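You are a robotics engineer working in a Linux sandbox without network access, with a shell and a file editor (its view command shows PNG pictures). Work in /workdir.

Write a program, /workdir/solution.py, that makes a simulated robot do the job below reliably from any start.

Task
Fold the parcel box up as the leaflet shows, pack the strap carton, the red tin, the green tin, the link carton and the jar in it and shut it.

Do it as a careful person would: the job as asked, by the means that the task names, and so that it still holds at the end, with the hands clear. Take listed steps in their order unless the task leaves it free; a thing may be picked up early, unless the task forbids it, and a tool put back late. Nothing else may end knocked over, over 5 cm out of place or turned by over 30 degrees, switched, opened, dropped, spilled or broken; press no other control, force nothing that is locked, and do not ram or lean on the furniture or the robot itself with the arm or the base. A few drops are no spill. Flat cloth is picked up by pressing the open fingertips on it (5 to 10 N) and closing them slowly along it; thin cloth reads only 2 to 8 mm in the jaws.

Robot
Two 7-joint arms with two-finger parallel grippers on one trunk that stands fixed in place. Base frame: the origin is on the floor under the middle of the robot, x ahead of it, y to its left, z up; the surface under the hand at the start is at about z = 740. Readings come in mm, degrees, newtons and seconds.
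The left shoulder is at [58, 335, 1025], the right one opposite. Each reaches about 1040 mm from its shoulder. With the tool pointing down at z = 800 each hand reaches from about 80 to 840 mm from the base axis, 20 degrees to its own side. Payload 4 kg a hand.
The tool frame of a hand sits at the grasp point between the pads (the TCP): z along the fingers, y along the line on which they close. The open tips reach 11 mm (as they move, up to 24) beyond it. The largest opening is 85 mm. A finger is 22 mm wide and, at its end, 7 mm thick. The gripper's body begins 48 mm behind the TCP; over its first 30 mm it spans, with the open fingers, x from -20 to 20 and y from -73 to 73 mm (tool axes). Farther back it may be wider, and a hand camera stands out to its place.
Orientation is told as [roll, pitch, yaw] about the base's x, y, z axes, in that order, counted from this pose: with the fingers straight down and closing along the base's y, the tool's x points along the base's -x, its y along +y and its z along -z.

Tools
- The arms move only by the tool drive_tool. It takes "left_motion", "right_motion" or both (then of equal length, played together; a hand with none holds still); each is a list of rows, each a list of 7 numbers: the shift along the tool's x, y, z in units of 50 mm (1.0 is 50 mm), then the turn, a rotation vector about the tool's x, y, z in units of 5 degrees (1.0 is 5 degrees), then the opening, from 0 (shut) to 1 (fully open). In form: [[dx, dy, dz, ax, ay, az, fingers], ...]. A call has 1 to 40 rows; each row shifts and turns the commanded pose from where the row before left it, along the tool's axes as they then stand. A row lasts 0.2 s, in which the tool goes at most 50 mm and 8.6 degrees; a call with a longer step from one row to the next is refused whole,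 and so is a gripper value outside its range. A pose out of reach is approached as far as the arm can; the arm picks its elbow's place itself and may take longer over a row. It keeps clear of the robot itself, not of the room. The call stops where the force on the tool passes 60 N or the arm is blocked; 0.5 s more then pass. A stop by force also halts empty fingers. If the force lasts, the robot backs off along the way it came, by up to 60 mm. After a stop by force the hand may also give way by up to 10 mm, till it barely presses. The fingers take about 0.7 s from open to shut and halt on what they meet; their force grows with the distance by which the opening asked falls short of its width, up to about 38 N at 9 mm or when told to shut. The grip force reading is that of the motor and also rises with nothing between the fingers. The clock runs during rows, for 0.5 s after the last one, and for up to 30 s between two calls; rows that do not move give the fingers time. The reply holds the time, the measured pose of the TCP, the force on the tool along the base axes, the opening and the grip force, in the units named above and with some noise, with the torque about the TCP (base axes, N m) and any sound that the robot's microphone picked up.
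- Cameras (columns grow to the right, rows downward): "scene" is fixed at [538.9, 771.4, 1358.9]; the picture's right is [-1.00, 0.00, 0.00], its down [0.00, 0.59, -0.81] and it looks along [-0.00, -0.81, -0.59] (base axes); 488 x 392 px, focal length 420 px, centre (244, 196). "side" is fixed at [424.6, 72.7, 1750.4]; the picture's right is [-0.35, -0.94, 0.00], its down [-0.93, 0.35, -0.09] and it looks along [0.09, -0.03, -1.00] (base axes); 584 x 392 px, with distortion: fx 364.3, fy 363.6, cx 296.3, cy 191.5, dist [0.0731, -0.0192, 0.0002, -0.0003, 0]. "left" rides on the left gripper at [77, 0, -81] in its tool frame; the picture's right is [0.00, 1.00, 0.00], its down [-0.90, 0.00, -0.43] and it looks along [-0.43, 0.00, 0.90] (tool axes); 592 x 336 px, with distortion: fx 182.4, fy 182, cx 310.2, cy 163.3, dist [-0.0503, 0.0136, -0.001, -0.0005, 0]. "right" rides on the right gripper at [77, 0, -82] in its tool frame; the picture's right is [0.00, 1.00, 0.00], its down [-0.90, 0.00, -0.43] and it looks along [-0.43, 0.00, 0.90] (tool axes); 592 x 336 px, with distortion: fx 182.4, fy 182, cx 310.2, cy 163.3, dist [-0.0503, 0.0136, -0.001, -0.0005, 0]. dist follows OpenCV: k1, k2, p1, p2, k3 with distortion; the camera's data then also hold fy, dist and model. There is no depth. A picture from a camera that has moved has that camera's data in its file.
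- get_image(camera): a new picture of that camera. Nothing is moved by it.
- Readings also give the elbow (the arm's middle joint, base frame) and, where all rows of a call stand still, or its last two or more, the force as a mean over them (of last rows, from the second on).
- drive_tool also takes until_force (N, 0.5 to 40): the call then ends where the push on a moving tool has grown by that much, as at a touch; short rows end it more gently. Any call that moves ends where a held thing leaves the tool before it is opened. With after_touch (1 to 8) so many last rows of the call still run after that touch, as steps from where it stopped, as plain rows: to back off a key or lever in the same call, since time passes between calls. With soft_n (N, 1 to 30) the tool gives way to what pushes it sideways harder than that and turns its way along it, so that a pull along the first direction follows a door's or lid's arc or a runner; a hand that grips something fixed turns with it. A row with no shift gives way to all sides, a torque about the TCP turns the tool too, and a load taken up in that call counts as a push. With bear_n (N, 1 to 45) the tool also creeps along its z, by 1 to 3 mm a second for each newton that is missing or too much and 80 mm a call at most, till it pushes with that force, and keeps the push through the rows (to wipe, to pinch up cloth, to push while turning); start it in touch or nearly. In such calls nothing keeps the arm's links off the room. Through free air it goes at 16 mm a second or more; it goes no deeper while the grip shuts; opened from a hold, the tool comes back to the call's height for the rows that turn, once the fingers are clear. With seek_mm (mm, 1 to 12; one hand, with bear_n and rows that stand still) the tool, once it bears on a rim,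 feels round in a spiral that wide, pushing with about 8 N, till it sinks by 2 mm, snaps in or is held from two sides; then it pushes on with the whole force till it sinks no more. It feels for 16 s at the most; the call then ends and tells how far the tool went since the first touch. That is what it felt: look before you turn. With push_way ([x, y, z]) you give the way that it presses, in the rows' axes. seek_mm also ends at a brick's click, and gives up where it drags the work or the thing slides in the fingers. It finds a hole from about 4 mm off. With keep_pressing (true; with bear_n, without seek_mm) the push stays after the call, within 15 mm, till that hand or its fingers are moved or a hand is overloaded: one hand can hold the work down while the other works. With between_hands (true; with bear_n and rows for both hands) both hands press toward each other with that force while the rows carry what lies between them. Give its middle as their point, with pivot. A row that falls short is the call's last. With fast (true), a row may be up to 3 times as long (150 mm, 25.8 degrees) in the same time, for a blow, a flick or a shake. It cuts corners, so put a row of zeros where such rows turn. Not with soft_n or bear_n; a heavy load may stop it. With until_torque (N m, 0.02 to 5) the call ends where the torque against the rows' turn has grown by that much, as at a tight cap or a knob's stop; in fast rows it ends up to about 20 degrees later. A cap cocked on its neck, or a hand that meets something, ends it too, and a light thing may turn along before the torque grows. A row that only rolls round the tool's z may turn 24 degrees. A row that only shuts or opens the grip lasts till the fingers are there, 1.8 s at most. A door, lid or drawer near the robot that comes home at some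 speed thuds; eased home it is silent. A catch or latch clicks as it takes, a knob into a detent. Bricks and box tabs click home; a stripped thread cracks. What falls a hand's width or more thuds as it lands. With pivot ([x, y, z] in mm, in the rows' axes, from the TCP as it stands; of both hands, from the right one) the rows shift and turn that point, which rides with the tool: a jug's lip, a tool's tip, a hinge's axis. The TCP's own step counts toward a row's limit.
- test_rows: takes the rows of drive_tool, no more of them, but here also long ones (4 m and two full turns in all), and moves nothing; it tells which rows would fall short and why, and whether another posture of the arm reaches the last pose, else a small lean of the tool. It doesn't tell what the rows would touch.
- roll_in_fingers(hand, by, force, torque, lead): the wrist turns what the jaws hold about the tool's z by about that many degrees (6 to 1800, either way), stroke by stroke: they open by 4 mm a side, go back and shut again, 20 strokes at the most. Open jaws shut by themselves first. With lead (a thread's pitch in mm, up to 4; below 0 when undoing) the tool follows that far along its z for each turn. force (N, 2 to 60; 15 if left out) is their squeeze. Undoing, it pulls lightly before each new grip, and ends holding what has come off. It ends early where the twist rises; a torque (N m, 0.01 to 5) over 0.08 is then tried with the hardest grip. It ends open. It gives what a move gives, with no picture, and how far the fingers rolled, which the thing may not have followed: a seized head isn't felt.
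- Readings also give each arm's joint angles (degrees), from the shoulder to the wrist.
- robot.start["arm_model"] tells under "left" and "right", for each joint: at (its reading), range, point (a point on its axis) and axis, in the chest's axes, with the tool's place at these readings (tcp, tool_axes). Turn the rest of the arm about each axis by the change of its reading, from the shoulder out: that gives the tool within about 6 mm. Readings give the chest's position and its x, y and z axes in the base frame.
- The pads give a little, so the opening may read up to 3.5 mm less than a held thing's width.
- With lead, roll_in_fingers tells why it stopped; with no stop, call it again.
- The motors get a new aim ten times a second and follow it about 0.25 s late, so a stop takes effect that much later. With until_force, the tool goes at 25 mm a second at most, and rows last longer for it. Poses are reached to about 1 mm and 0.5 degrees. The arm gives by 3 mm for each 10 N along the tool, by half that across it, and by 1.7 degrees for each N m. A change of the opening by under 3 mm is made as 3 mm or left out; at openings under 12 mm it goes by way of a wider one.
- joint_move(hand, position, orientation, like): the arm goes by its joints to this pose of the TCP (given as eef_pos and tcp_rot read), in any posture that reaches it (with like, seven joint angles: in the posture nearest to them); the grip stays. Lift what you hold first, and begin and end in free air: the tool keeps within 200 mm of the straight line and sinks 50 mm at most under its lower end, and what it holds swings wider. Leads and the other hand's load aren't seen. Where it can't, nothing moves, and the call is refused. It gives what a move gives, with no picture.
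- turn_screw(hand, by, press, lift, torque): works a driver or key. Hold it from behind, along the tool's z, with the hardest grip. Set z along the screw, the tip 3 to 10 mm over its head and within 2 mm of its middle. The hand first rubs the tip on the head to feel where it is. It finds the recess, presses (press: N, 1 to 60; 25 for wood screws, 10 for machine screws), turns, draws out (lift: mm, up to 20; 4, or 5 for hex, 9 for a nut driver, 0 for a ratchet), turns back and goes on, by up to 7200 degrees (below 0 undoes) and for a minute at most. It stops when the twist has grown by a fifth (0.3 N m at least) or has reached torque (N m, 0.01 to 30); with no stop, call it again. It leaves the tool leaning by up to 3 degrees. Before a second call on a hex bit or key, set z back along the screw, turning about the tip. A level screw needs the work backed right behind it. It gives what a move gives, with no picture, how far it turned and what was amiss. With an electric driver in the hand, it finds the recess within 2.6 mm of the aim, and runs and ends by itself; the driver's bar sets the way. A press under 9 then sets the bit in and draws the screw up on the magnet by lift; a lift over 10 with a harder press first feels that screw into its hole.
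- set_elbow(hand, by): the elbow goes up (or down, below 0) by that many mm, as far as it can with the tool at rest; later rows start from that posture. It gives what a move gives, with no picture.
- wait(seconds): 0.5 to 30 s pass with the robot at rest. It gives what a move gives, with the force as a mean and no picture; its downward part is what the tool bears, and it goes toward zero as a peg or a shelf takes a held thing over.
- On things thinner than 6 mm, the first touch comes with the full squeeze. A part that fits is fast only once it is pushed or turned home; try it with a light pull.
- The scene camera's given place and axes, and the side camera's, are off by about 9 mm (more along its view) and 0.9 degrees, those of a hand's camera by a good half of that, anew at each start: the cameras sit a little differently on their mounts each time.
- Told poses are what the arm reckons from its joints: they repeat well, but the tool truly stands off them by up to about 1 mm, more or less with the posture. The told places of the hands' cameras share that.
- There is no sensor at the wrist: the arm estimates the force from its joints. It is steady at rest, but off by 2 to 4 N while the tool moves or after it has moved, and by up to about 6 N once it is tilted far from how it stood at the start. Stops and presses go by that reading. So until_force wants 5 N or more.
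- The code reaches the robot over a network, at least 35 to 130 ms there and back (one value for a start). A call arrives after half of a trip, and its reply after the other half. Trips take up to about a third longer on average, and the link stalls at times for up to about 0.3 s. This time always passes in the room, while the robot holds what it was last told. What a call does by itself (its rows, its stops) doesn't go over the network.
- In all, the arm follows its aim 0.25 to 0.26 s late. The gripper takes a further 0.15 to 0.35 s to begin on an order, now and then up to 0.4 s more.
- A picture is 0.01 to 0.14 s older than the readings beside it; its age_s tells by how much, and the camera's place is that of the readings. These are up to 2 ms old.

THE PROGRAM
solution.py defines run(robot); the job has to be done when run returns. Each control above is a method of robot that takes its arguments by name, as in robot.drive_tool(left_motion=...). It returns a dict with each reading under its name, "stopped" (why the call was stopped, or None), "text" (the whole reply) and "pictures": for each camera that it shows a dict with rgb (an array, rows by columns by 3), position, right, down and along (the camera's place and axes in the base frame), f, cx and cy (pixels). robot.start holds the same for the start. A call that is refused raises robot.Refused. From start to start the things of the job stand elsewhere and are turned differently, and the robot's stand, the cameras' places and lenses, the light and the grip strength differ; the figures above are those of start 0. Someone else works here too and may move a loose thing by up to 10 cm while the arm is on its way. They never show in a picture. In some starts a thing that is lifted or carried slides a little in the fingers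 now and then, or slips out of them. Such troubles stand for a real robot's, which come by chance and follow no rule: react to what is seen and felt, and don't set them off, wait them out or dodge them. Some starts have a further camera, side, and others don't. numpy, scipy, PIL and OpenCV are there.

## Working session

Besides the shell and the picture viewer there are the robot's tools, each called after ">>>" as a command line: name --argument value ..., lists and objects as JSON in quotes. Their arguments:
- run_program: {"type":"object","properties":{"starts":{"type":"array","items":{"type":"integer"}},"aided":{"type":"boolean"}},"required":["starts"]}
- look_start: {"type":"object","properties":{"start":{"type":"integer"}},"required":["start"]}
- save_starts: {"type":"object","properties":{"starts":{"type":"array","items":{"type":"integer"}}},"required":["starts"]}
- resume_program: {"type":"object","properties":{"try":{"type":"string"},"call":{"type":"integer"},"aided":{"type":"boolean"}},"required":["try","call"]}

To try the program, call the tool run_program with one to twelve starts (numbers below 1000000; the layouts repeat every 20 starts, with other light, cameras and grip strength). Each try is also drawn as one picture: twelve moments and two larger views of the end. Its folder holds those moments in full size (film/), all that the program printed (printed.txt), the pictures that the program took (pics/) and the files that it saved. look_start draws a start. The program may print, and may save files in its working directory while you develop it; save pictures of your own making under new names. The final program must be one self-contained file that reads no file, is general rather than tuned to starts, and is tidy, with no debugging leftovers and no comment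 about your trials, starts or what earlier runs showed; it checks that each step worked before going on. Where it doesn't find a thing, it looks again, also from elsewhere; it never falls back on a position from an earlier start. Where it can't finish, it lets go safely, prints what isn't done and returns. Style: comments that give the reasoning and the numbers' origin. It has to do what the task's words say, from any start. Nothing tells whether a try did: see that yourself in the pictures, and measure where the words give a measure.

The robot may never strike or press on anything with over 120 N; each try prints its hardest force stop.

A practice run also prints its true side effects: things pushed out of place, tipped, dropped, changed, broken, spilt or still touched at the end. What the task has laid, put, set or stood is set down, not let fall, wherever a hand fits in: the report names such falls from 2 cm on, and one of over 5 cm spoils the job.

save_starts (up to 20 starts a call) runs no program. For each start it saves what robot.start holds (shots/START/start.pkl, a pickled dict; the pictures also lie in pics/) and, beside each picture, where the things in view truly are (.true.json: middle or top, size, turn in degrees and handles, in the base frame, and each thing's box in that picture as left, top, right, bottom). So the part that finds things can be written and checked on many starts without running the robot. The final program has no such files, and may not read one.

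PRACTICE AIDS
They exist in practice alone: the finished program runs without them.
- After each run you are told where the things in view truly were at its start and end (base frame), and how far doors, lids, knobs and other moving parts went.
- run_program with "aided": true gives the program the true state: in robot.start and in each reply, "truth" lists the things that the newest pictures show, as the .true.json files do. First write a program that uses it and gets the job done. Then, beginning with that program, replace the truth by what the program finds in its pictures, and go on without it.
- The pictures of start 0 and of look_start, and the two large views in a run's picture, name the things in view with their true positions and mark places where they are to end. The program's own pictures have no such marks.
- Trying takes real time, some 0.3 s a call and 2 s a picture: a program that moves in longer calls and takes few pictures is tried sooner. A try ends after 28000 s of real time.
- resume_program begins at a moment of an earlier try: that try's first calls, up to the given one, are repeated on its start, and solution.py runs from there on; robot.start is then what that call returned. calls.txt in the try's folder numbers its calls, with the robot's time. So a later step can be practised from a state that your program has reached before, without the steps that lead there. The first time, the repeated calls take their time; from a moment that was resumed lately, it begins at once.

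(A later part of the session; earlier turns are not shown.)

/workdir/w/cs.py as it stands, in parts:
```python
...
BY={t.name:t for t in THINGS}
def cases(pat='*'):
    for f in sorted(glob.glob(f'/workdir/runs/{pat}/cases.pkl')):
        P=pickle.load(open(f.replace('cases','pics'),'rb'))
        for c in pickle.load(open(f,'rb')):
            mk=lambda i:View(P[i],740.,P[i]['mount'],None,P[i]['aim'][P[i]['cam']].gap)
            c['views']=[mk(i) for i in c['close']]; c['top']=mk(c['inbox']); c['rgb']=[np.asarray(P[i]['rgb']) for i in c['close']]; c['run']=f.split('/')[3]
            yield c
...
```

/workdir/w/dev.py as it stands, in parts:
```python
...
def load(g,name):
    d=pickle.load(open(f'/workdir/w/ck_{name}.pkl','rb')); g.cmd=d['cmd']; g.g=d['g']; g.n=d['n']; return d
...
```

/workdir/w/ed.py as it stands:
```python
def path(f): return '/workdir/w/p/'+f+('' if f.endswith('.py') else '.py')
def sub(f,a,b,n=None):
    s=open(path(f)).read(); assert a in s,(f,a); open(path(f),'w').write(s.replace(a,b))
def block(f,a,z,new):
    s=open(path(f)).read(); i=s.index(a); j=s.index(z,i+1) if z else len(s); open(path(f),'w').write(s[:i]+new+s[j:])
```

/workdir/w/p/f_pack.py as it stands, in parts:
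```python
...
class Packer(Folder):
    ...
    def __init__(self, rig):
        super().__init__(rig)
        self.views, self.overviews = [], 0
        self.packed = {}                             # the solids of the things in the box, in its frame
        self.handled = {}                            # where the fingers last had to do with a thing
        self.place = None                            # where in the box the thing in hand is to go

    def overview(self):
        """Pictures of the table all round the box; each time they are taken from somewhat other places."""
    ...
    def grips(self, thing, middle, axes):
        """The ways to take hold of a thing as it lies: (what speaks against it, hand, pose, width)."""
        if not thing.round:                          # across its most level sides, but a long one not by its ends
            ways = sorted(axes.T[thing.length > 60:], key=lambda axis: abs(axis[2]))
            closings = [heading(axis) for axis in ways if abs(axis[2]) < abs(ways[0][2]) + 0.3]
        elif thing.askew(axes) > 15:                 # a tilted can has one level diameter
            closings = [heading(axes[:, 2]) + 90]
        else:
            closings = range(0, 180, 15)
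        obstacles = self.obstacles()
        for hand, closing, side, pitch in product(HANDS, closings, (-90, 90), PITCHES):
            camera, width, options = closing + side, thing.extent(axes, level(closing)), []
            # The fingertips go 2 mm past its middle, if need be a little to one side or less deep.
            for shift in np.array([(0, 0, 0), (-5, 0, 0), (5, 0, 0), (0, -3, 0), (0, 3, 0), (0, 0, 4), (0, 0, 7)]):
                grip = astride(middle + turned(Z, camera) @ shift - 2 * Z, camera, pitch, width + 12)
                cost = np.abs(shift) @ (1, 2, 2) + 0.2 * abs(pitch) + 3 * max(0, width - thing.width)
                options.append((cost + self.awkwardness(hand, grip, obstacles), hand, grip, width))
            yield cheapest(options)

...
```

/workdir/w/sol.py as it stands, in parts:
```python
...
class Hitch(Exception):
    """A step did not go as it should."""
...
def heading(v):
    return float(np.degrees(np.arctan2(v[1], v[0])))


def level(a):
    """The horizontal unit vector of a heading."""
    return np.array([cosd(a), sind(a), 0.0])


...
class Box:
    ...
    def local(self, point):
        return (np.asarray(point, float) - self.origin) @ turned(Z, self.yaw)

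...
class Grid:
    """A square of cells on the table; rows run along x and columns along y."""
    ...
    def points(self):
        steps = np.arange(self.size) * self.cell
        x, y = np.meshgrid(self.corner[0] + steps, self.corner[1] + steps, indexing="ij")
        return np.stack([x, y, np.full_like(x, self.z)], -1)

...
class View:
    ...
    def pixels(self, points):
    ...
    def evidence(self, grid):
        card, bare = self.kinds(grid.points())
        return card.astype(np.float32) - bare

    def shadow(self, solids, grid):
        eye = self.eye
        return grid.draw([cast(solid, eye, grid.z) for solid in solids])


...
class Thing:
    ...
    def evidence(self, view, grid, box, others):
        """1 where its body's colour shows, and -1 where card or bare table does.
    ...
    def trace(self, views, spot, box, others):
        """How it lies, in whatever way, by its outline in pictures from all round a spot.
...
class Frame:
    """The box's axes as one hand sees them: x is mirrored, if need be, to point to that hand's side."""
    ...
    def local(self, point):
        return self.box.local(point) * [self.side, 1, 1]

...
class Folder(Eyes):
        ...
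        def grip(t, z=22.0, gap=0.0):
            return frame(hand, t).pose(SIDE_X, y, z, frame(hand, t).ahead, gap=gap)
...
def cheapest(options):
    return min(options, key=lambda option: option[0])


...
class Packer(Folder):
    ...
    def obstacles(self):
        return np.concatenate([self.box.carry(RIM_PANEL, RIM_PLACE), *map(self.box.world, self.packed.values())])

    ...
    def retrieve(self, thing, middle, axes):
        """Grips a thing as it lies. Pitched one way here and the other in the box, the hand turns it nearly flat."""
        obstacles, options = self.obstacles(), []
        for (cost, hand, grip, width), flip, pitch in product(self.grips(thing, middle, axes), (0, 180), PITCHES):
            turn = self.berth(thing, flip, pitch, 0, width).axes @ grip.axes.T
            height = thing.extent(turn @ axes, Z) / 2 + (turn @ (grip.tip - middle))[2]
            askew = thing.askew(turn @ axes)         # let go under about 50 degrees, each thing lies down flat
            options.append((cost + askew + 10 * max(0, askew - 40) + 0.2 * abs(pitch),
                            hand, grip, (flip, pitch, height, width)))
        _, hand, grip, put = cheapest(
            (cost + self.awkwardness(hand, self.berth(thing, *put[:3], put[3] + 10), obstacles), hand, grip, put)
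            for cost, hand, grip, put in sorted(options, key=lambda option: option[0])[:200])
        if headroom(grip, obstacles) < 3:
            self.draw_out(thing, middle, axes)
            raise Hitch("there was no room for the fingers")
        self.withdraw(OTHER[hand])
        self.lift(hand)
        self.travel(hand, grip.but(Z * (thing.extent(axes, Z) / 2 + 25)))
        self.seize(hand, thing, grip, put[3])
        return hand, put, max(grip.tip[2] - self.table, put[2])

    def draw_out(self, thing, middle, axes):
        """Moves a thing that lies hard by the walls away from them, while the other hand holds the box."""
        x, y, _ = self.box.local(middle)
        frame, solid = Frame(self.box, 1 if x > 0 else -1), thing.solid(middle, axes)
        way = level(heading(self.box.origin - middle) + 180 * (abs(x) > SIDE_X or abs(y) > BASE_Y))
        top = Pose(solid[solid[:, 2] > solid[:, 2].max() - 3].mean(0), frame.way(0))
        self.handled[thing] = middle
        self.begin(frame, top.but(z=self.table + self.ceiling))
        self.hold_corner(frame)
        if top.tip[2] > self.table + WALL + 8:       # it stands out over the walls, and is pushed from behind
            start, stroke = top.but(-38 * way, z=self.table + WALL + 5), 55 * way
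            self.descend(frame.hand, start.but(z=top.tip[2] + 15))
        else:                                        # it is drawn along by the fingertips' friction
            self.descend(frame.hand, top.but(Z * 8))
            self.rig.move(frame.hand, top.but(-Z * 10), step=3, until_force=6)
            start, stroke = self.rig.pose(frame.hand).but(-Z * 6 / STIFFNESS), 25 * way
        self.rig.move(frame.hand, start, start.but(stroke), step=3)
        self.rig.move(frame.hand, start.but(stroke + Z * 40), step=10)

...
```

```bash
cd /workdir/w; python3 - <<'F'
from ed import *
sub('f_pack','''        self.place = None                            # where in the box the thing in hand is to go
''','''        self.place = None                            # where in the box the thing in hand is to go
        self.tried = []                              # the grips by which a fallen thing was taken so far
''')
sub('f_pack','''            # The fingertips go 2 mm past its middle, if need be''','''            # A grip that has failed would likely do so again.
            repeats = self.tried.count((thing, hand, round(camera / 15) % 24, pitch))
            # The fingertips go 2 mm past its middle, if need be''')
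F
grep -n "repeats" -B3 -A8 p/f_pack.py | head -40; grep "^STEP" /workdir/runs/114_start63/log.txt
```

```text
216-        for hand, closing, side, pitch in product(HANDS, closings, (-90, 90), PITCHES):
217-            camera, width, options = closing + side, thing.extent(axes, level(closing)), []
218-            # A grip that has failed would likely do so again.
219:            repeats = self.tried.count((thing, hand, round(camera / 15) % 24, pitch))
220-            # The fingertips go 2 mm past its middle, if need be a little to one side or less deep.
221-            for shift in np.array([(0, 0, 0), (-5, 0, 0), (5, 0, 0), (0, -3, 0), (0, 3, 0), (0, 0, 4), (0, 0, 7)]):
222-                grip = astride(middle + turned(Z, camera) @ shift - 2 * Z, camera, pitch, width + 12)
223-                cost = np.abs(shift) @ (1, 2, 2) + 0.2 * abs(pitch) + 3 * max(0, width - thing.width)
224-                options.append((cost + self.awkwardness(hand, grip, obstacles), hand, grip, width))
225-            yield cheapest(options)
226-
227-    def retrieve(self, thing, middle, axes):
STEP 1 call 27 t=71 folding a side [-1]
STEP 2 call 55 t=137 folding a side [1]
STEP 3 call 84 t=207 folding two ears [1]
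STEP 4 call 114 t=299 folding two ears [-1]
STEP 5 call 145 t=388 sliding the box []
STEP 6 call 165 t=430 folding the front []
STEP 7 call 209 t=523 sliding the box []
STEP 8 call 229 t=565 folding a wing [-1]
STEP 9 call 256 t=624 folding a wing [1]
STEP 10 call 284 t=690 folding the flap []
STEP 11 call 310 t=756 raising the back wall []
STEP 12 call 340 t=845 sliding the box []
STEP 13 call 361 t=888 packing the strap carton []
STEP 14 call 394 t=957 packing the red tin []
STEP 15 call 412 t=987 packing the green tin []
STEP 16 call 431 t=1021 packing the link carton []
STEP 17 call 448 t=1056 packing the jar []
STEP 18 call 466 t=1088 shutting the lid []
```

```bash
cd /workdir/w; python3 - <<'F'
from ed import *
sub('f_pack','''            # A grip that has failed would likely do so again.
            repeats = self.tried.count((thing, hand, round(camera / 15) % 24, pitch))
''','')
sub('f_pack','''            yield cheapest(options)
''','''            cost, hand, grip, width = cheapest(options)
            # A grip that has failed would likely do so again.
            repeats = sum(old[:2] == (thing, hand) and np.abs(old[2] - grip.axes).max() < 0.2 for old in self.tried)
            yield cost + 40 * repeats, hand, grip, width
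''')
sub('f_pack','''            raise Hitch("there was no room for the fingers")
''','''            raise Hitch("there was no room for the fingers")
        self.tried.append((thing, hand, grip.axes))
''')
sub('f_pack','''# the grips by which a fallen thing was taken so far''','''# thing, hand and axes of each grip at a fallen thing''')
F
./mk 114_start63 13 "dropper(j,np.random.default_rng(5))"
```

```text
STEP 13 call 361 t=888 packing the strap carton []
```

>>> resume_program --try "114_start63" --call 361 --aided true

```text
start 63: the program ran to its end; ended at 2614 s after 761 calls; force stops 0; side effects: none; picture: runs/128_start63/film.png
truly, at the start (base frame, mm): parcel box middle [578.0, -27.0, 741.0], turned 100.0 degrees; strap carton middle [599.0, 208.0, 749.0], turned -149.0 degrees; parcel box inside top [576.0, -27.0, 743.0], turned 100.0 degrees; red tin middle [420.0, 139.0, 752.0], turned -112.0 degrees; green tin middle [562.0, -354.0, 752.0], turned 89.0 degrees; link carton middle [462.0, -320.0, 749.0], turned 40.0 degrees; jar middle [753.0, -165.0, 754.0], turned -96.0 degrees; parcel box right side middle [556.0, 99.0, 741.0], turned to 0.0 degrees (shut 90.0, open 0.0); parcel box right back ear middle [467.0, 84.0, 741.0], turned to 0.0 degrees (shut 90.0, open 0.0); parcel box right front ear middle [648.0, 115.0, 741.0], turned to -0.0 degrees (shut 90.0, open 0.0); parcel box left lid wing middle [421.0, -173.0, 741.0], turned to 0.0 degrees (shut 90.0, open 0.0); parcel box right lid wing middle [381.0, 60.0, 741.0], turned to 0.0 degrees (shut 90.0, open 0.0); parcel box left back ear middle [510.0, -168.0, 741.0], turned to 0.0 degrees (shut 90.0, open 0.0); dish middle [580.0, 375.0, 747.0], turned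 -90.0 degrees; tail strap middle [477.0, 411.0, 759.0], turned -90.0 degrees; buckle strap middle [433.0, 413.0, 759.0], turned -90.0 degrees
truly, at the end (base frame, mm): parcel box middle [539.0, -9.0, 741.0], turned 81.0 degrees; strap carton middle [599.0, 208.0, 749.0], turned -149.0 degrees; parcel box inside top [537.0, -8.0, 743.0], turned 81.0 degrees; red tin middle [505.0, -52.0, 755.0], turned 168.0 degrees; green tin middle [524.0, 48.0, 755.0], turned 53.0 degrees; link carton middle [569.0, 41.0, 752.0], turned 171.0 degrees; jar middle [510.0, -7.0, 757.0], turned 50.0 degrees; buckle strap middle [433.0, 413.0, 759.0], turned -90.0 degrees; tail strap middle [477.0, 411.0, 759.0], turned -90.0 degrees; strap rest middle [455.0, 410.0, 748.0], turned -90.0 degrees; sanding block middle [460.0, 540.0, 751.0], turned -10.0 degrees; dish middle [580.0, 375.0, 747.0], turned -90.0 degrees; deep steel case middle [572.0, 600.0, 768.0], turned -90.0 degrees; dial movement middle [508.0, 750.0, 760.0], turned -160.0 degrees; parcel box left side middle [523.0, -114.0, 763.0], turned to 89.7 degrees (shut 90.0, open 0.0); parcel box left lid wing middle [519.0, -108.0, 765.0], turned to 93.8 degrees (shut 90.0, open 0.0)
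truly, parts that move: parcel box right side turns from 90 (shut) to 0 (open) degrees: 0 at the start, 0 to 146.3 on the way, 89.9 at the end; parcel box right back ear turns from 90 (shut) to 0 (open) degrees: 0 at the start, -27.9 to 142.1 on the way, 89.3 at the end; parcel box right front ear turns from 90 (shut) to 0 (open) degrees: -0 at the start, -27.9 to 145.7 on the way, 89.5 at the end; parcel box left lid wing turns from 90 (shut) to 0 (open) degrees: 0 at the start, 0 to 161.4 on the way, 93.8 at the end; parcel box right lid wing turns from 90 (shut) to 0 (open) degrees: 0 at the start, 0 to 159.5 on the way, 92.7 at the end; parcel box left back ear turns from 90 (shut) to 0 (open) degrees: 0 at the start, -27.9 to 139.9 on the way, 89.3 at the end; parcel box left side turns from 90 (shut) to 0 (open) degrees: 0 at the start, 0 to 146.4 on the way, 89.7 at the end; parcel box back wall turns from 90 (shut) to 0 (open) degrees: -0 at the start, -1.2 to 50 on the way, 50 at the end
packing the red tin: dropped
packing the green tin: dropped
packing the link carton: dropped
packing the jar: dropped
packing the jar: there was no room for the fingers
packing the jar: there was no room for the fingers
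packing the jar: there was no room for the fingers
packing the jar: it was not found
packing the jar: there was no room for the fingers
packing the jar: there was no room for the fingers
packing the jar: there was no room for the fingers
packing the jar: it was not found
```

```bash
cd /workdir/w; ./lp | cut -c1-190
```

```text
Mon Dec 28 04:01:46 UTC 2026
STEP 13 call 361 t=888 packing the red tin []
  find [423.3 139.4] 0 err [3.3 0.4] 0 tilt 0 z 0
  seize left [152.4 117.6  10. ] cam 75 lean [0. 0.] w 51 room 18
  bring [180.   0.  10.  51.] gap 50 room 13
  DROP red tin side 1
  trace pic16+6 spot [ 40.9 -23.9] true [ 40.6 -22.5  15. ] tilt 180 err [ 1.3  0.2 -2.8] tilt 0
  seize right [ 40.8 -23.9  10.2] cam 15 lean [0. 0.] w 51 room 14
  bring [180.    0.   10.2  51. ] gap 51 room 13
  inbox pic23 False off [-0.  -0.7] 0 tilt 180
  trace pic31+6 spot [-49.6  25. ] true [-50.   24.3  15. ] tilt 180 err [-0.8  0.3 -2. ] tilt 2
STEP 14 call 473 t=1132 packing the green tin []
  find [ 561.2 -351.5] 0 err [-0.8  2.5] 0 tilt 0 z 0
  seize right [-342.2  -12.4   10. ] cam 0 lean [0. 0.] w 51 room 163
  bring [180.   0.  10.  51.] gap 51 room 13
  DROP green tin on -4
  trace pic47+6 spot [-54.3  40.4] true [-61.8  47.4  46. ] tilt 19 err [-0.6 -0.3  1.5] tilt 19
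  seize right [-62.1  48.   45.5] cam 31 lean [12.8  7.8] w 51 room 9
  bring [180.    0.   11.8  50.8] gap 50 room 13
  inbox pic54 True off [ 1.  -1.8] 0 tilt 0
STEP 15 call 538 t=1266 packing the link carton []
  find [ 460.3 -317.8] 42 err [-1.7  2.2] 2 tilt 0 z 0
  seize right [-305.9   85.1    5. ] cam 40 lean [0. 0.] w 28 room 122
  bring [180.   0.   5.  28.] gap 28 room 15
  DROP link carton front -2
  trace pic65+6 spot [-48.3 -40.8] true [-49.6 -46.   24. ] tilt 90 err [0.8 0.4 1.8] tilt 89
  seize right [-49.4 -41.9  23.8] cam 3 lean [-30.   -1.4] w 29 room 7
  bring [ 0.  30.  22.5 28.6] gap 28 room 19
  inbox pic72 True off [1.2 5.5] 0 tilt 0
STEP 16 call 604 t=1415 packing the jar []
  find [ 752.6 -163.2] 0 err [-0.4  1.8] 0 tilt 0 z 0
  seize right [-159.6 -209.1   14. ] cam 30 lean [-6.1 -3.5] w 33 room 87
  bring [ 0. -7. 14. 33.] gap 32 room 15
  DROP jar side 0
  trace pic83+6 spot [-91.2 -28.7] true [-91.4 -30.9  19. ] tilt 88 err [-0.1  0.5  0.6] tilt 86
 HITCH there was no room for the fingers 
  trace pic98+6 spot [-76.6 -24.5] true [-77.2 -25.6  19. ] tilt 88 err [-0.9  2.   1.6] tilt 83
 HITCH there was no room for the fingers 
  trace pic113+6 spot [-64.6 -20.1] true [-68.6 -21.   19. ] tilt 88 err [-0.9  1.6  2.3] tilt 89
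 HITCH there was no room for the fingers 
 HITCH it was not found 
  trace pic148+6 spot [-57.3 -17. ] true [-56.9 -16.9  19. ] tilt 88 err [-0.8  1.1  2. ] tilt 87
 HITCH there was no room for the fingers 
  trace pic163+6 spot [-42.3 -15. ] true [-46.4 -13.9  19. ] tilt 88 err [-0.7  1.1  2.8] tilt 90
 HITCH there was no room for the fingers 
  trace pic178+6 spot [-27.6 -10.5] true [-29.7  -9.4  19. ] tilt 88 err [-1.1  1.   2. ] tilt 88
 HITCH there was no room for the fingers 
 HITCH it was not found 
  trace pic213+6 spot [-11.3  -3.2] true [-15.3  -4.7  19. ] tilt 88 err [-1.3  1.1  2.8] tilt 89
  seize right [-14.3  -3.3  26.8] cam 90 lean [-0. 30.] w 33 room 6
  bring [  0.  -30.   22.9  33. ] gap 33 room 17
  inbox pic220 True off [-3.2 -4.8] 0 tilt 0
STEP 17 call 1063 t=2454 shutting the lid []
   TXT 1089 stopped in row 3 (right hand): the held thing left the tool; the commanded pose is now the measured one
END 2613.9
packing the jar: there was no room for the fingers
packing the jar: there was no room for the fingers
packing the jar: there was no room for the fingers
packing the jar: it was not found
packing the jar: there was no room for the fingers
packing the jar: there was no room for the fingers
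packing the jar: there was no room for the fingers
packing the jar: it was not found
```

```bash
cd /workdir/w; python3 - <<'F'
from ed import *
sub('f_pack','''        x, y, _ = self.box.local(middle)
        frame, solid = Frame(self.box, 1 if x > 0 else -1), thing.solid(middle, axes)
        way = level(heading(self.box.origin - middle) + 180 * (abs(x) > SIDE_X or abs(y) > BASE_Y))
''','''        frame, solid = Frame(self.box, 1 if self.box.local(middle)[0] > 0 else -1), thing.solid(middle, axes)
        around = (obstacles - middle)[obstacles[:, 2] > middle[2], :2]
        way = max(map(level, range(0, 360, 10)), key=lambda way: np.linalg.norm(around - 25 * way[:2], axis=1).min())
''')
sub('f_pack','def draw_out(self, thing, middle, axes):','def draw_out(self, thing, middle, axes, obstacles):')
sub('f_pack','self.draw_out(thing, middle, axes)','self.draw_out(thing, middle, axes, obstacles)')
sub('f_pack','"""Moves a thing that lies hard by the walls away from them, while the other hand holds the box."""','"""Moves a thing that lies hard by the walls to where there is room, while the other hand holds the box."""')
F
grep "^STEP 1[2-9]" /workdir/runs/114_start61/log.txt; ./mk 114_start61 13 "j.skip=11; dropper(j,np.random.default_rng(8))"
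```

```text
STEP 12 call 331 t=844 packing the strap carton []
STEP 13 call 364 t=914 packing the red tin []
STEP 14 call 382 t=946 packing the green tin []
STEP 15 call 400 t=981 packing the link carton []
STEP 16 call 418 t=1018 packing the jar []
STEP 17 call 436 t=1053 shutting the lid []
STEP 13 call 364 t=914 packing the red tin []
```

```bash
cd /workdir/w; ./mk 114_start61 12 "dropper(j,np.random.default_rng(8))"
```

```text
STEP 12 call 331 t=844 packing the strap carton []
```

>>> resume_program --try "114_start61" --call 331 --aided true

```text
start 61: the program ran to its end; ended at 2613 s after 788 calls; force stops 0; side effects: none; picture: runs/129_start61/film.png
truly, at the start (base frame, mm): parcel box middle [499.0, -126.0, 741.0], turned 68.0 degrees; strap carton middle [643.0, 75.0, 749.0], turned 33.0 degrees; parcel box inside top [497.0, -125.0, 743.0], turned 68.0 degrees; red tin middle [400.0, 125.0, 752.0], turned 15.0 degrees; green tin middle [313.0, -398.0, 752.0], turned -61.0 degrees; link carton middle [452.0, -329.0, 749.0], turned 171.0 degrees; jar middle [335.0, -295.0, 754.0], turned 106.0 degrees; parcel box right lid wing middle [377.0, 51.0, 741.0], turned to 0.0 degrees (shut 90.0, open 0.0); parcel box right back ear middle [463.0, 27.0, 741.0], turned to 0.0 degrees (shut 90.0, open 0.0); parcel box lid middle [335.0, -60.0, 741.0], turned to -0.0 degrees (shut 90.0, open 0.0); parcel box lid flap middle [260.0, -29.0, 741.0], turned to 0.0 degrees (shut 90.0, open 0.0); parcel box back wall middle [414.0, -92.0, 741.0], turned to -0.0 degrees (shut 90.0, open 0.0); parcel box right side middle [547.0, -7.0, 741.0], turned to 0.0 degrees (shut 90.0, open 0.0); parcel box left front ear middle [537.0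, -279.0, 741.0], turned to -0.0 degrees (shut 90.0, open 0.0); parcel box left lid wing middle [288.0, -168.0, 741.0], turned to 0.0 degrees (shut 90.0, open 0.0); parcel box left side middle [451.0, -244.0, 741.0], turned to 0.0 degrees (shut 90.0, open 0.0)
truly, at the end (base frame, mm): parcel box middle [567.0, -91.0, 741.0], turned 91.0 degrees; strap carton middle [596.0, -129.0, 752.0], turned -88.0 degrees; parcel box inside top [565.0, -91.0, 743.0], turned 91.0 degrees; red tin middle [557.0, -142.0, 755.0], turned 51.0 degrees; green tin middle [543.0, -42.0, 755.0], turned -153.0 degrees; link carton middle [599.0, -42.0, 752.0], turned -89.0 degrees; jar middle [536.0, -95.0, 757.0], turned -78.0 degrees; tail strap middle [377.0, 361.0, 759.0], turned -90.0 degrees; sanding block middle [360.0, 490.0, 751.0], turned -10.0 degrees; buckle strap middle [333.0, 363.0, 759.0], turned -90.0 degrees; strap rest middle [355.0, 360.0, 748.0], turned -90.0 degrees; deep steel case middle [472.0, 550.0, 768.0], turned -90.0 degrees; dish middle [480.0, 325.0, 747.0], turned -90.0 degrees; watch leaflet middle [653.0, 530.0, 873.0], turned -90.0 degrees; dial movement middle [408.0, 700.0, 760.0], turned -160.0 degrees; parcel box left back ear middle [503.0, -175.0, 763.0], turned to 89.3 degrees (shut 90.0, open 0.0)
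truly, parts that move: parcel box right lid wing turns from 90 (shut) to 0 (open) degrees: 0 at the start, 0 to 160.5 on the way, 93.6 at the end; parcel box right back ear turns from 90 (shut) to 0 (open) degrees: 0 at the start, -27.2 to 142.9 on the way, 89.3 at the end; parcel box lid turns from 90 (shut) to 0 (open) degrees: -0 at the start, -0.9 to 95.7 on the way, 95.6 at the end; parcel box lid flap turns from 90 (shut) to 0 (open) degrees: 0 at the start, 0 to 108.7 on the way, 83.9 at the end; parcel box back wall turns from 90 (shut) to 0 (open) degrees: -0 at the start, -0.3 to 50.2 on the way, 50.2 at the end; parcel box right side turns from 90 (shut) to 0 (open) degrees: 0 at the start, 0 to 145.8 on the way, 89.7 at the end; parcel box left front ear turns from 90 (shut) to 0 (open) degrees: -0 at the start, -28.3 to 143.1 on the way, 89.5 at the end; parcel box left lid wing turns from 90 (shut) to 0 (open) degrees: 0 at the start, 0 to 161.2 on the way, 94 at the end
packing the strap carton: dropped
packing the red tin: dropped
packing the red tin: it came down on something
packing the red tin: it was not found
packing the green tin: dropped
packing the link carton: dropped
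packing the link carton: there was no room for the fingers
packing the link carton: there was no room for the fingers
packing the link carton: it was not found
packing the jar: dropped
```

```bash
cd /workdir/w; ./lp | cut -c1-190
```

```text
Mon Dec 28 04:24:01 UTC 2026
STEP 12 call 331 t=844 packing the strap carton []
  find [645.8  77.1] 36 err [2.8 2.1] 3 tilt 0 z 0
  seize left [161.9 -78.7   5. ] cam 33 lean [-5.9 -3.8] w 28 room 20
  bring [180.  -7.   5.  28.] gap 28 room 3
  DROP strap carton side -9
  trace pic16+6 spot [54.7  1.9] true [80.4 -2.3 39. ] tilt 34 err [ 0.  -0.3 -1.2] tilt 37
  seize right [80.1 -2.3 35.8] cam 87 lean [ -1.7 -30. ] w 29 room 16
  bring [ 0.   0.  13.8 28.7] gap 28 room 5
  inbox pic23 True off [ 1.6 -2.5] 0 tilt 0
STEP 13 call 412 t=1023 packing the red tin []
  find [402.8 126.8] 0 err [2.8 1.8] 0 tilt 0 z 0
  seize left [218.8 162.1  10. ] cam 330 lean [ 0. -0.] w 51 room 43
  bring [180.   0.  10.  51.] gap 50 room 13
  DROP red tin on -5
  trace pic34+6 spot [-39.1  -6.4] true [-37.9  11.2  25. ] tilt 27 err [ 3.   0.2 -1.6] tilt 30
  seize right [-37.8  13.3  21.4] cam 1 lean [30.   0.6] w 51 room 13
  bring [180.   0.   8.  51.] gap 50 room 12
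  inbox pic41 False off [ -1.6 -16. ] 0 tilt 26
  trace pic49+6 spot [-49.7 -10.1] true [-51.6   9.   25. ] tilt 26 err [ 2.3  0.5 -1.9] tilt 30
  seize right [-51.5  11.7  21.1] cam 5 lean [15.   1.2] w 51 room 11
  bring [180.  -15.    7.9  51. ] gap 50 room 8
 HITCH it came down on something 
  trace pic65+6 spot [-52.3  -8.1] true [-51.8  11.4  25. ] tilt 26 err [ 2.6  0.  -1.4] tilt 32
  seize right [-51.3  13.8  21.6] cam 355 lean [ 0. -0.] w 51 room 11
  bring [180.  -15.   15.5  50.9] gap 51 room 13
  inbox pic72 False off [ -0.7 -12.4] 0 tilt 0
 HITCH it was not found 
  trace pic100+6 spot [-52.7  -6.9] true [-50.7  14.2  15. ] tilt 0 None
  trace pic106+6 spot [-51.8  29.1] true [-50.7  14.2  15. ] tilt 0 None
  trace pic112+6 spot [-23.2 -27.6] true [-50.7  14.2  15. ] tilt 0 err [ 2.3  0.3 -0.1] tilt 2
STEP 14 call 690 t=1614 packing the green tin []
  find [ 315.  -393.8] 0 err [2.  4.2] 0 tilt 0 z 0
  seize right [-302.9  263.2   10. ] cam 15 lean [0. 0.] w 51 room 143
  bring [180.   0.  10.  51.] gap 50 room 13
  DROP green tin side -12
  trace pic128+6 spot [-62.  -13.1] true [-68.   -0.2  39. ] tilt 0 err [0.5 0.5 0.9] tilt 2
  seize right [-67.5  -0.7  37.9] cam 75 lean [0. 0.] w 52 room 12
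  bring [180.    0.   10.7  51.5] gap 50 room 13
  inbox pic135 True off [-0.1 -1.7] 0 tilt 0
STEP 15 call 756 t=1752 packing the link carton []
  find [ 454.3 -326.8] 174 err [2.3 2.2] 3 tilt 0 z 0
  seize right [-236.3  121.2    5. ] cam 351 lean [ 0. -0.] w 28 room 59
  bring [180.   0.   5.  28.] gap 28 room 8
  DROP link carton side 3
  trace pic146+6 spot [-90.9  10.5] true [-84.4  -1.7  38. ] tilt 61 err [ 0.5 -0.1  0.9] tilt 56
  seize left [-79.8  -0.3  36.9] cam -67 lean [-11.7  27.6] w 46 room 6
  bring [180.    0.   17.6  45.9] gap 42 room 5
  inbox pic153 False off [  0.2 -15.2] 89 tilt 0
  trace pic161+6 spot [ 55.9 -44.1] true [ 52.2 -45.2  12. ] tilt 0 err [0.6 0.3 2. ] tilt 4
 HITCH there was no room for the fingers 
  trace pic176+6 spot [ 59.9 -36.1] true [ 64.7 -33.7  12. ] tilt 0 err [1.1 1.5 2.6] tilt 4
 HITCH there was no room for the fingers 
 HITCH it was not found 
  trace pic211+6 spot [ 56.4 -33.3] true [ 48.  -31.8  12. ] tilt 0 err [-0.1  0.7  2. ] tilt 5
STEP 16 call 994 t=2307 packing the jar []
  find [ 336.8 -293.5] 0 err [1.8 1.5] 0 tilt 0 z 0
  seize right [-192.3  244.2   14. ] cam 15 lean [0. 0.] w 33 room 43
  bring [ 0.  0. 14. 33.] gap 33 room 12
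  DROP jar on -6
  trace pic227+6 spot [-54.2  58.2] true [-54.8  52.3  35. ] tilt 32 err [0.2 0.4 1.6] tilt 30
  seize right [-54.3  47.1  34.6] cam 4 lean [-15.  -1.] w 33 room 10
  bring [ 0.  15.   9.8 33. ] gap 33 room 12
  inbox pic234 True off [-4.6 -2.1] 0 tilt 0
STEP 17 call 1061 t=2453 shutting the lid []
END 2613.1
packing the red tin: it came down on something
packing the red tin: it was not found
packing the link carton: there was no room for the fingers
packing the link carton: there was no room for the fingers
packing the link carton: it was not found
```

```bash
cd /workdir/w; python3 - <<'F'
from cs import *
P=pickle.load(open('/workdir/runs/129_start61/pics.pkl','rb'))
ims=[]
for i in (40,55,71,134):
    p=P[i]; T={t['name']:t for t in p['truth']}; b=p['box']; t=T.get('red tin' if i<100 else 'green tin')
    print(i,p['cam'],b.local(p['aim'][p['cam']].tip),t and (b.local(t['centre']),t['tilt']))
    ims.append(np.asarray(p['rgb']))
cv2.imwrite('a.png',np.vstack([np.hstack(ims[:2]),np.hstack(ims[2:])])[...,::-1])
F
sed -n '/STEP 13/,/STEP 14/p' /workdir/runs/129_start61/log.txt | grep -v "out of reach" | cut -c1-170 | head -30
```

```text
40 right [-50.   25.   79.4] (array([-51.6,  24.6,  86. ]), 57)
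55 right [-50.   24.5  79.1] (array([-50.2,  24. ,  84. ]), 57)
71 right [-50.   24.5  79.6] (array([-50.5,  23.4,  84. ]), 41)
134 right [50.  25.  95.9] (array([50.7, 25.9, 98. ]), 0)
STEP 13 call 412 t=1023 packing the red tin []
  find [402.8 126.8] 0 err [2.8 1.8] 0 tilt 0 z 0
  plan [402.8 126.8] ('left', 330, 180, 0)
  measure pic24 [399.1 125.5] 0 err [-0.9  0.5] 0 tilt 0 z 0
  seize left [218.8 162.1  10. ] cam 330 lean [ 0. -0.] w 51 room 43
  bring [180.   0.  10.  51.] gap 50 room 13
  DROP red tin on -5
 HITCH dropped ['File "/workdir/w/sol.py", line 1705, in stow']
  pic26 n432 share 1.00 box [568.3 -88.8] 91.4 err [-1.1  2.3] -0.4 lid=6(0)
 RETRY 1
  trace pic34+6 spot [-39.1  -6.4] true [-37.9  11.2  25. ] tilt 27 err [ 3.   0.2 -1.6] tilt 30
  seize right [-37.8  13.3  21.4] cam 1 lean [30.   0.6] w 51 room 13
  bring [180.   0.   8.  51.] gap 50 room 12
  pic40 n472 share 0.96 box [567.4 -89.6] 91.5 err [-0.4  1.4] -0.5 back=38(43) lid=6(0)
   TXT 474 stopped in row 13 (right hand): the force on the tool changed by as much as was asked; the commanded pose now lies on the row's line, as far along as the tool 
  pic41 n478 share 1.00 box [566.8 -89.2] 91.4 err [-0.8  0.8] -0.4 FE+=85(90) lid=6(0)
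  inbox pic41 False off [ -1.6 -16. ] 0 tilt 26
 RETRY 2
  trace pic49+6 spot [-49.7 -10.1] true [-51.6   9.   25. ] tilt 26 err [ 2.3  0.5 -1.9] tilt 30
  seize right [-51.5  11.7  21.1] cam 5 lean [15.   1.2] w 51 room 11
  bring [180.  -15.    7.9  51. ] gap 50 room 8
  pic55 n517 share 1.00 box [564.2 -89.8] 91.5 err [-0.3 -1.8] -0.5 back=39(43) lid=6(0)
   TXT 519 stopped in row 13 (right hand): the force on the tool changed by as much as was asked; the commanded pose now lies on the row's line, as far along as the tool 
   TXT 526 stopped in row 14 (right hand): the force on the tool changed by as much as was asked; the commanded pose now lies on the row's line, as far along as the tool 
 HITCH it came down on something ['File "/workdir/w/sol.py", line 1705, in stow', 'File "/workdir/w/sol.py", line 1689, in bring']
  pic57 n533 share 1.00 box [568.1 -88.9] 91.4 err [-1.   2.1] -0.4 lid=6(0)
 RETRY 3
  trace pic65+6 spot [-52.3  -8.1] true [-51.8  11.4  25. ] tilt 26 err [ 2.6  0.  -1.4] tilt 32
  seize right [-51.3  13.8  21.6] cam 355 lean [ 0. -0.] w 51 room 11
  bring [180.  -15.   15.5  50.9] gap 51 room 13
```

View /workdir/w/a.png

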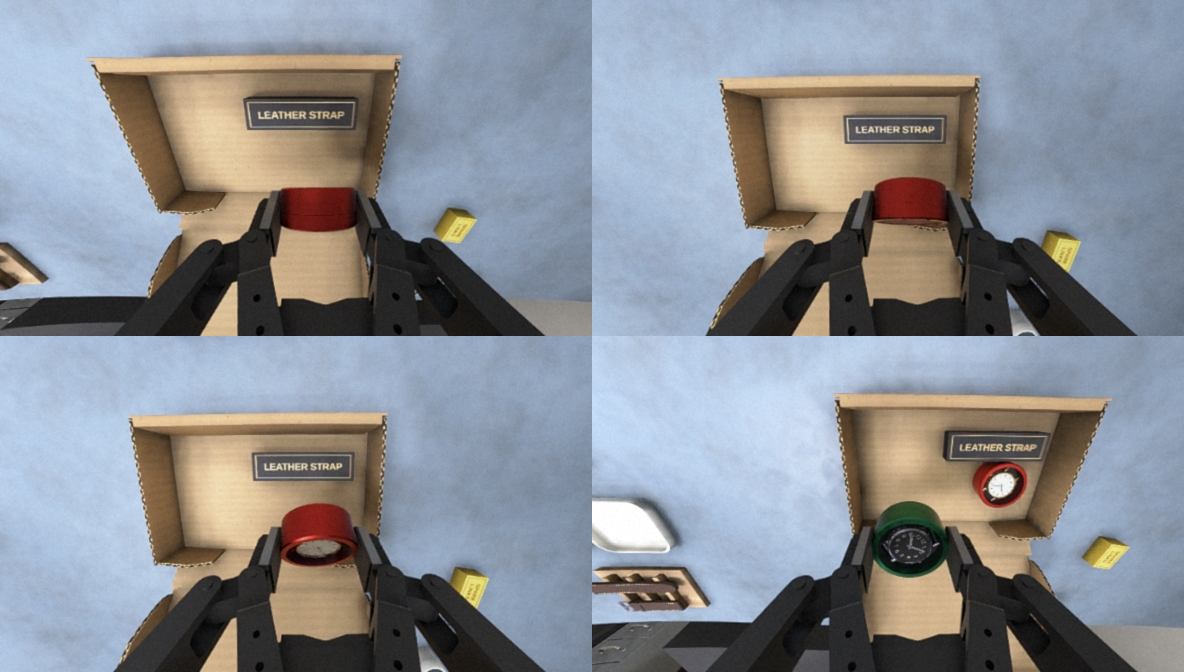

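```bash
cd /workdir/w; cat > jv.py <<'F'
from cs import *
rows=[]
C=[c for c in cases(sys.argv[1]) if c['name']==sys.argv[2]]
for c in [C[int(i)] for i in sys.argv[3:]]:
    th=BY[c['name']]; others=c.get('others') or []
    r=th.trace(c['views'],c['spot'],c['box'],others); print(r and (r[0]-c['truth']['centre'],r[1][:,2]),{k:v for k,v in c['truth'].items() if k in('tilt','axes','up','yaw')})
    a=[];b=[]
    for v,rgb in zip(c['views'],c['rgb']):
        g=Grid(np.array([*c['truth']['centre']]),54,0.6); p=g.points(); uv=v.pixels(p).astype(np.float32)
        a.append(cv2.remap(rgb,uv[...,0],uv[...,1],cv2.INTER_LINEAR))
        e=th.evidence(v,g,c['box'],others)
        b.append(np.repeat(((e+1)*127)[...,None],3,-1).astype(np.uint8))
        if r: cv2.drawContours(b[-1],cv2.findContours(v.shadow([th.solid(*r)],g),0,1)[0],-1,(255,0,0),1)
    pad=lambda x:np.hstack(x+[x[0]*0]*(6-len(x)))
    rows+=[pad(a),pad(b)]
cv2.imwrite('a.png',np.vstack(rows)[...,::-1])
print(C[0]['truth'].keys())
F
python3 jv.py '129*' 'red tin' 0 3
```

```text
(array([ 3. ,  0.2, -1.6]), array([-0.5, -0. , -0.9])) {'yaw': 49.0, 'tilt': 27}
None {'yaw': 51.0, 'tilt': 0}
dict_keys(['name', 'centre', 'size', 'yaw', 'tilt', 'foot_top_z'])
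```

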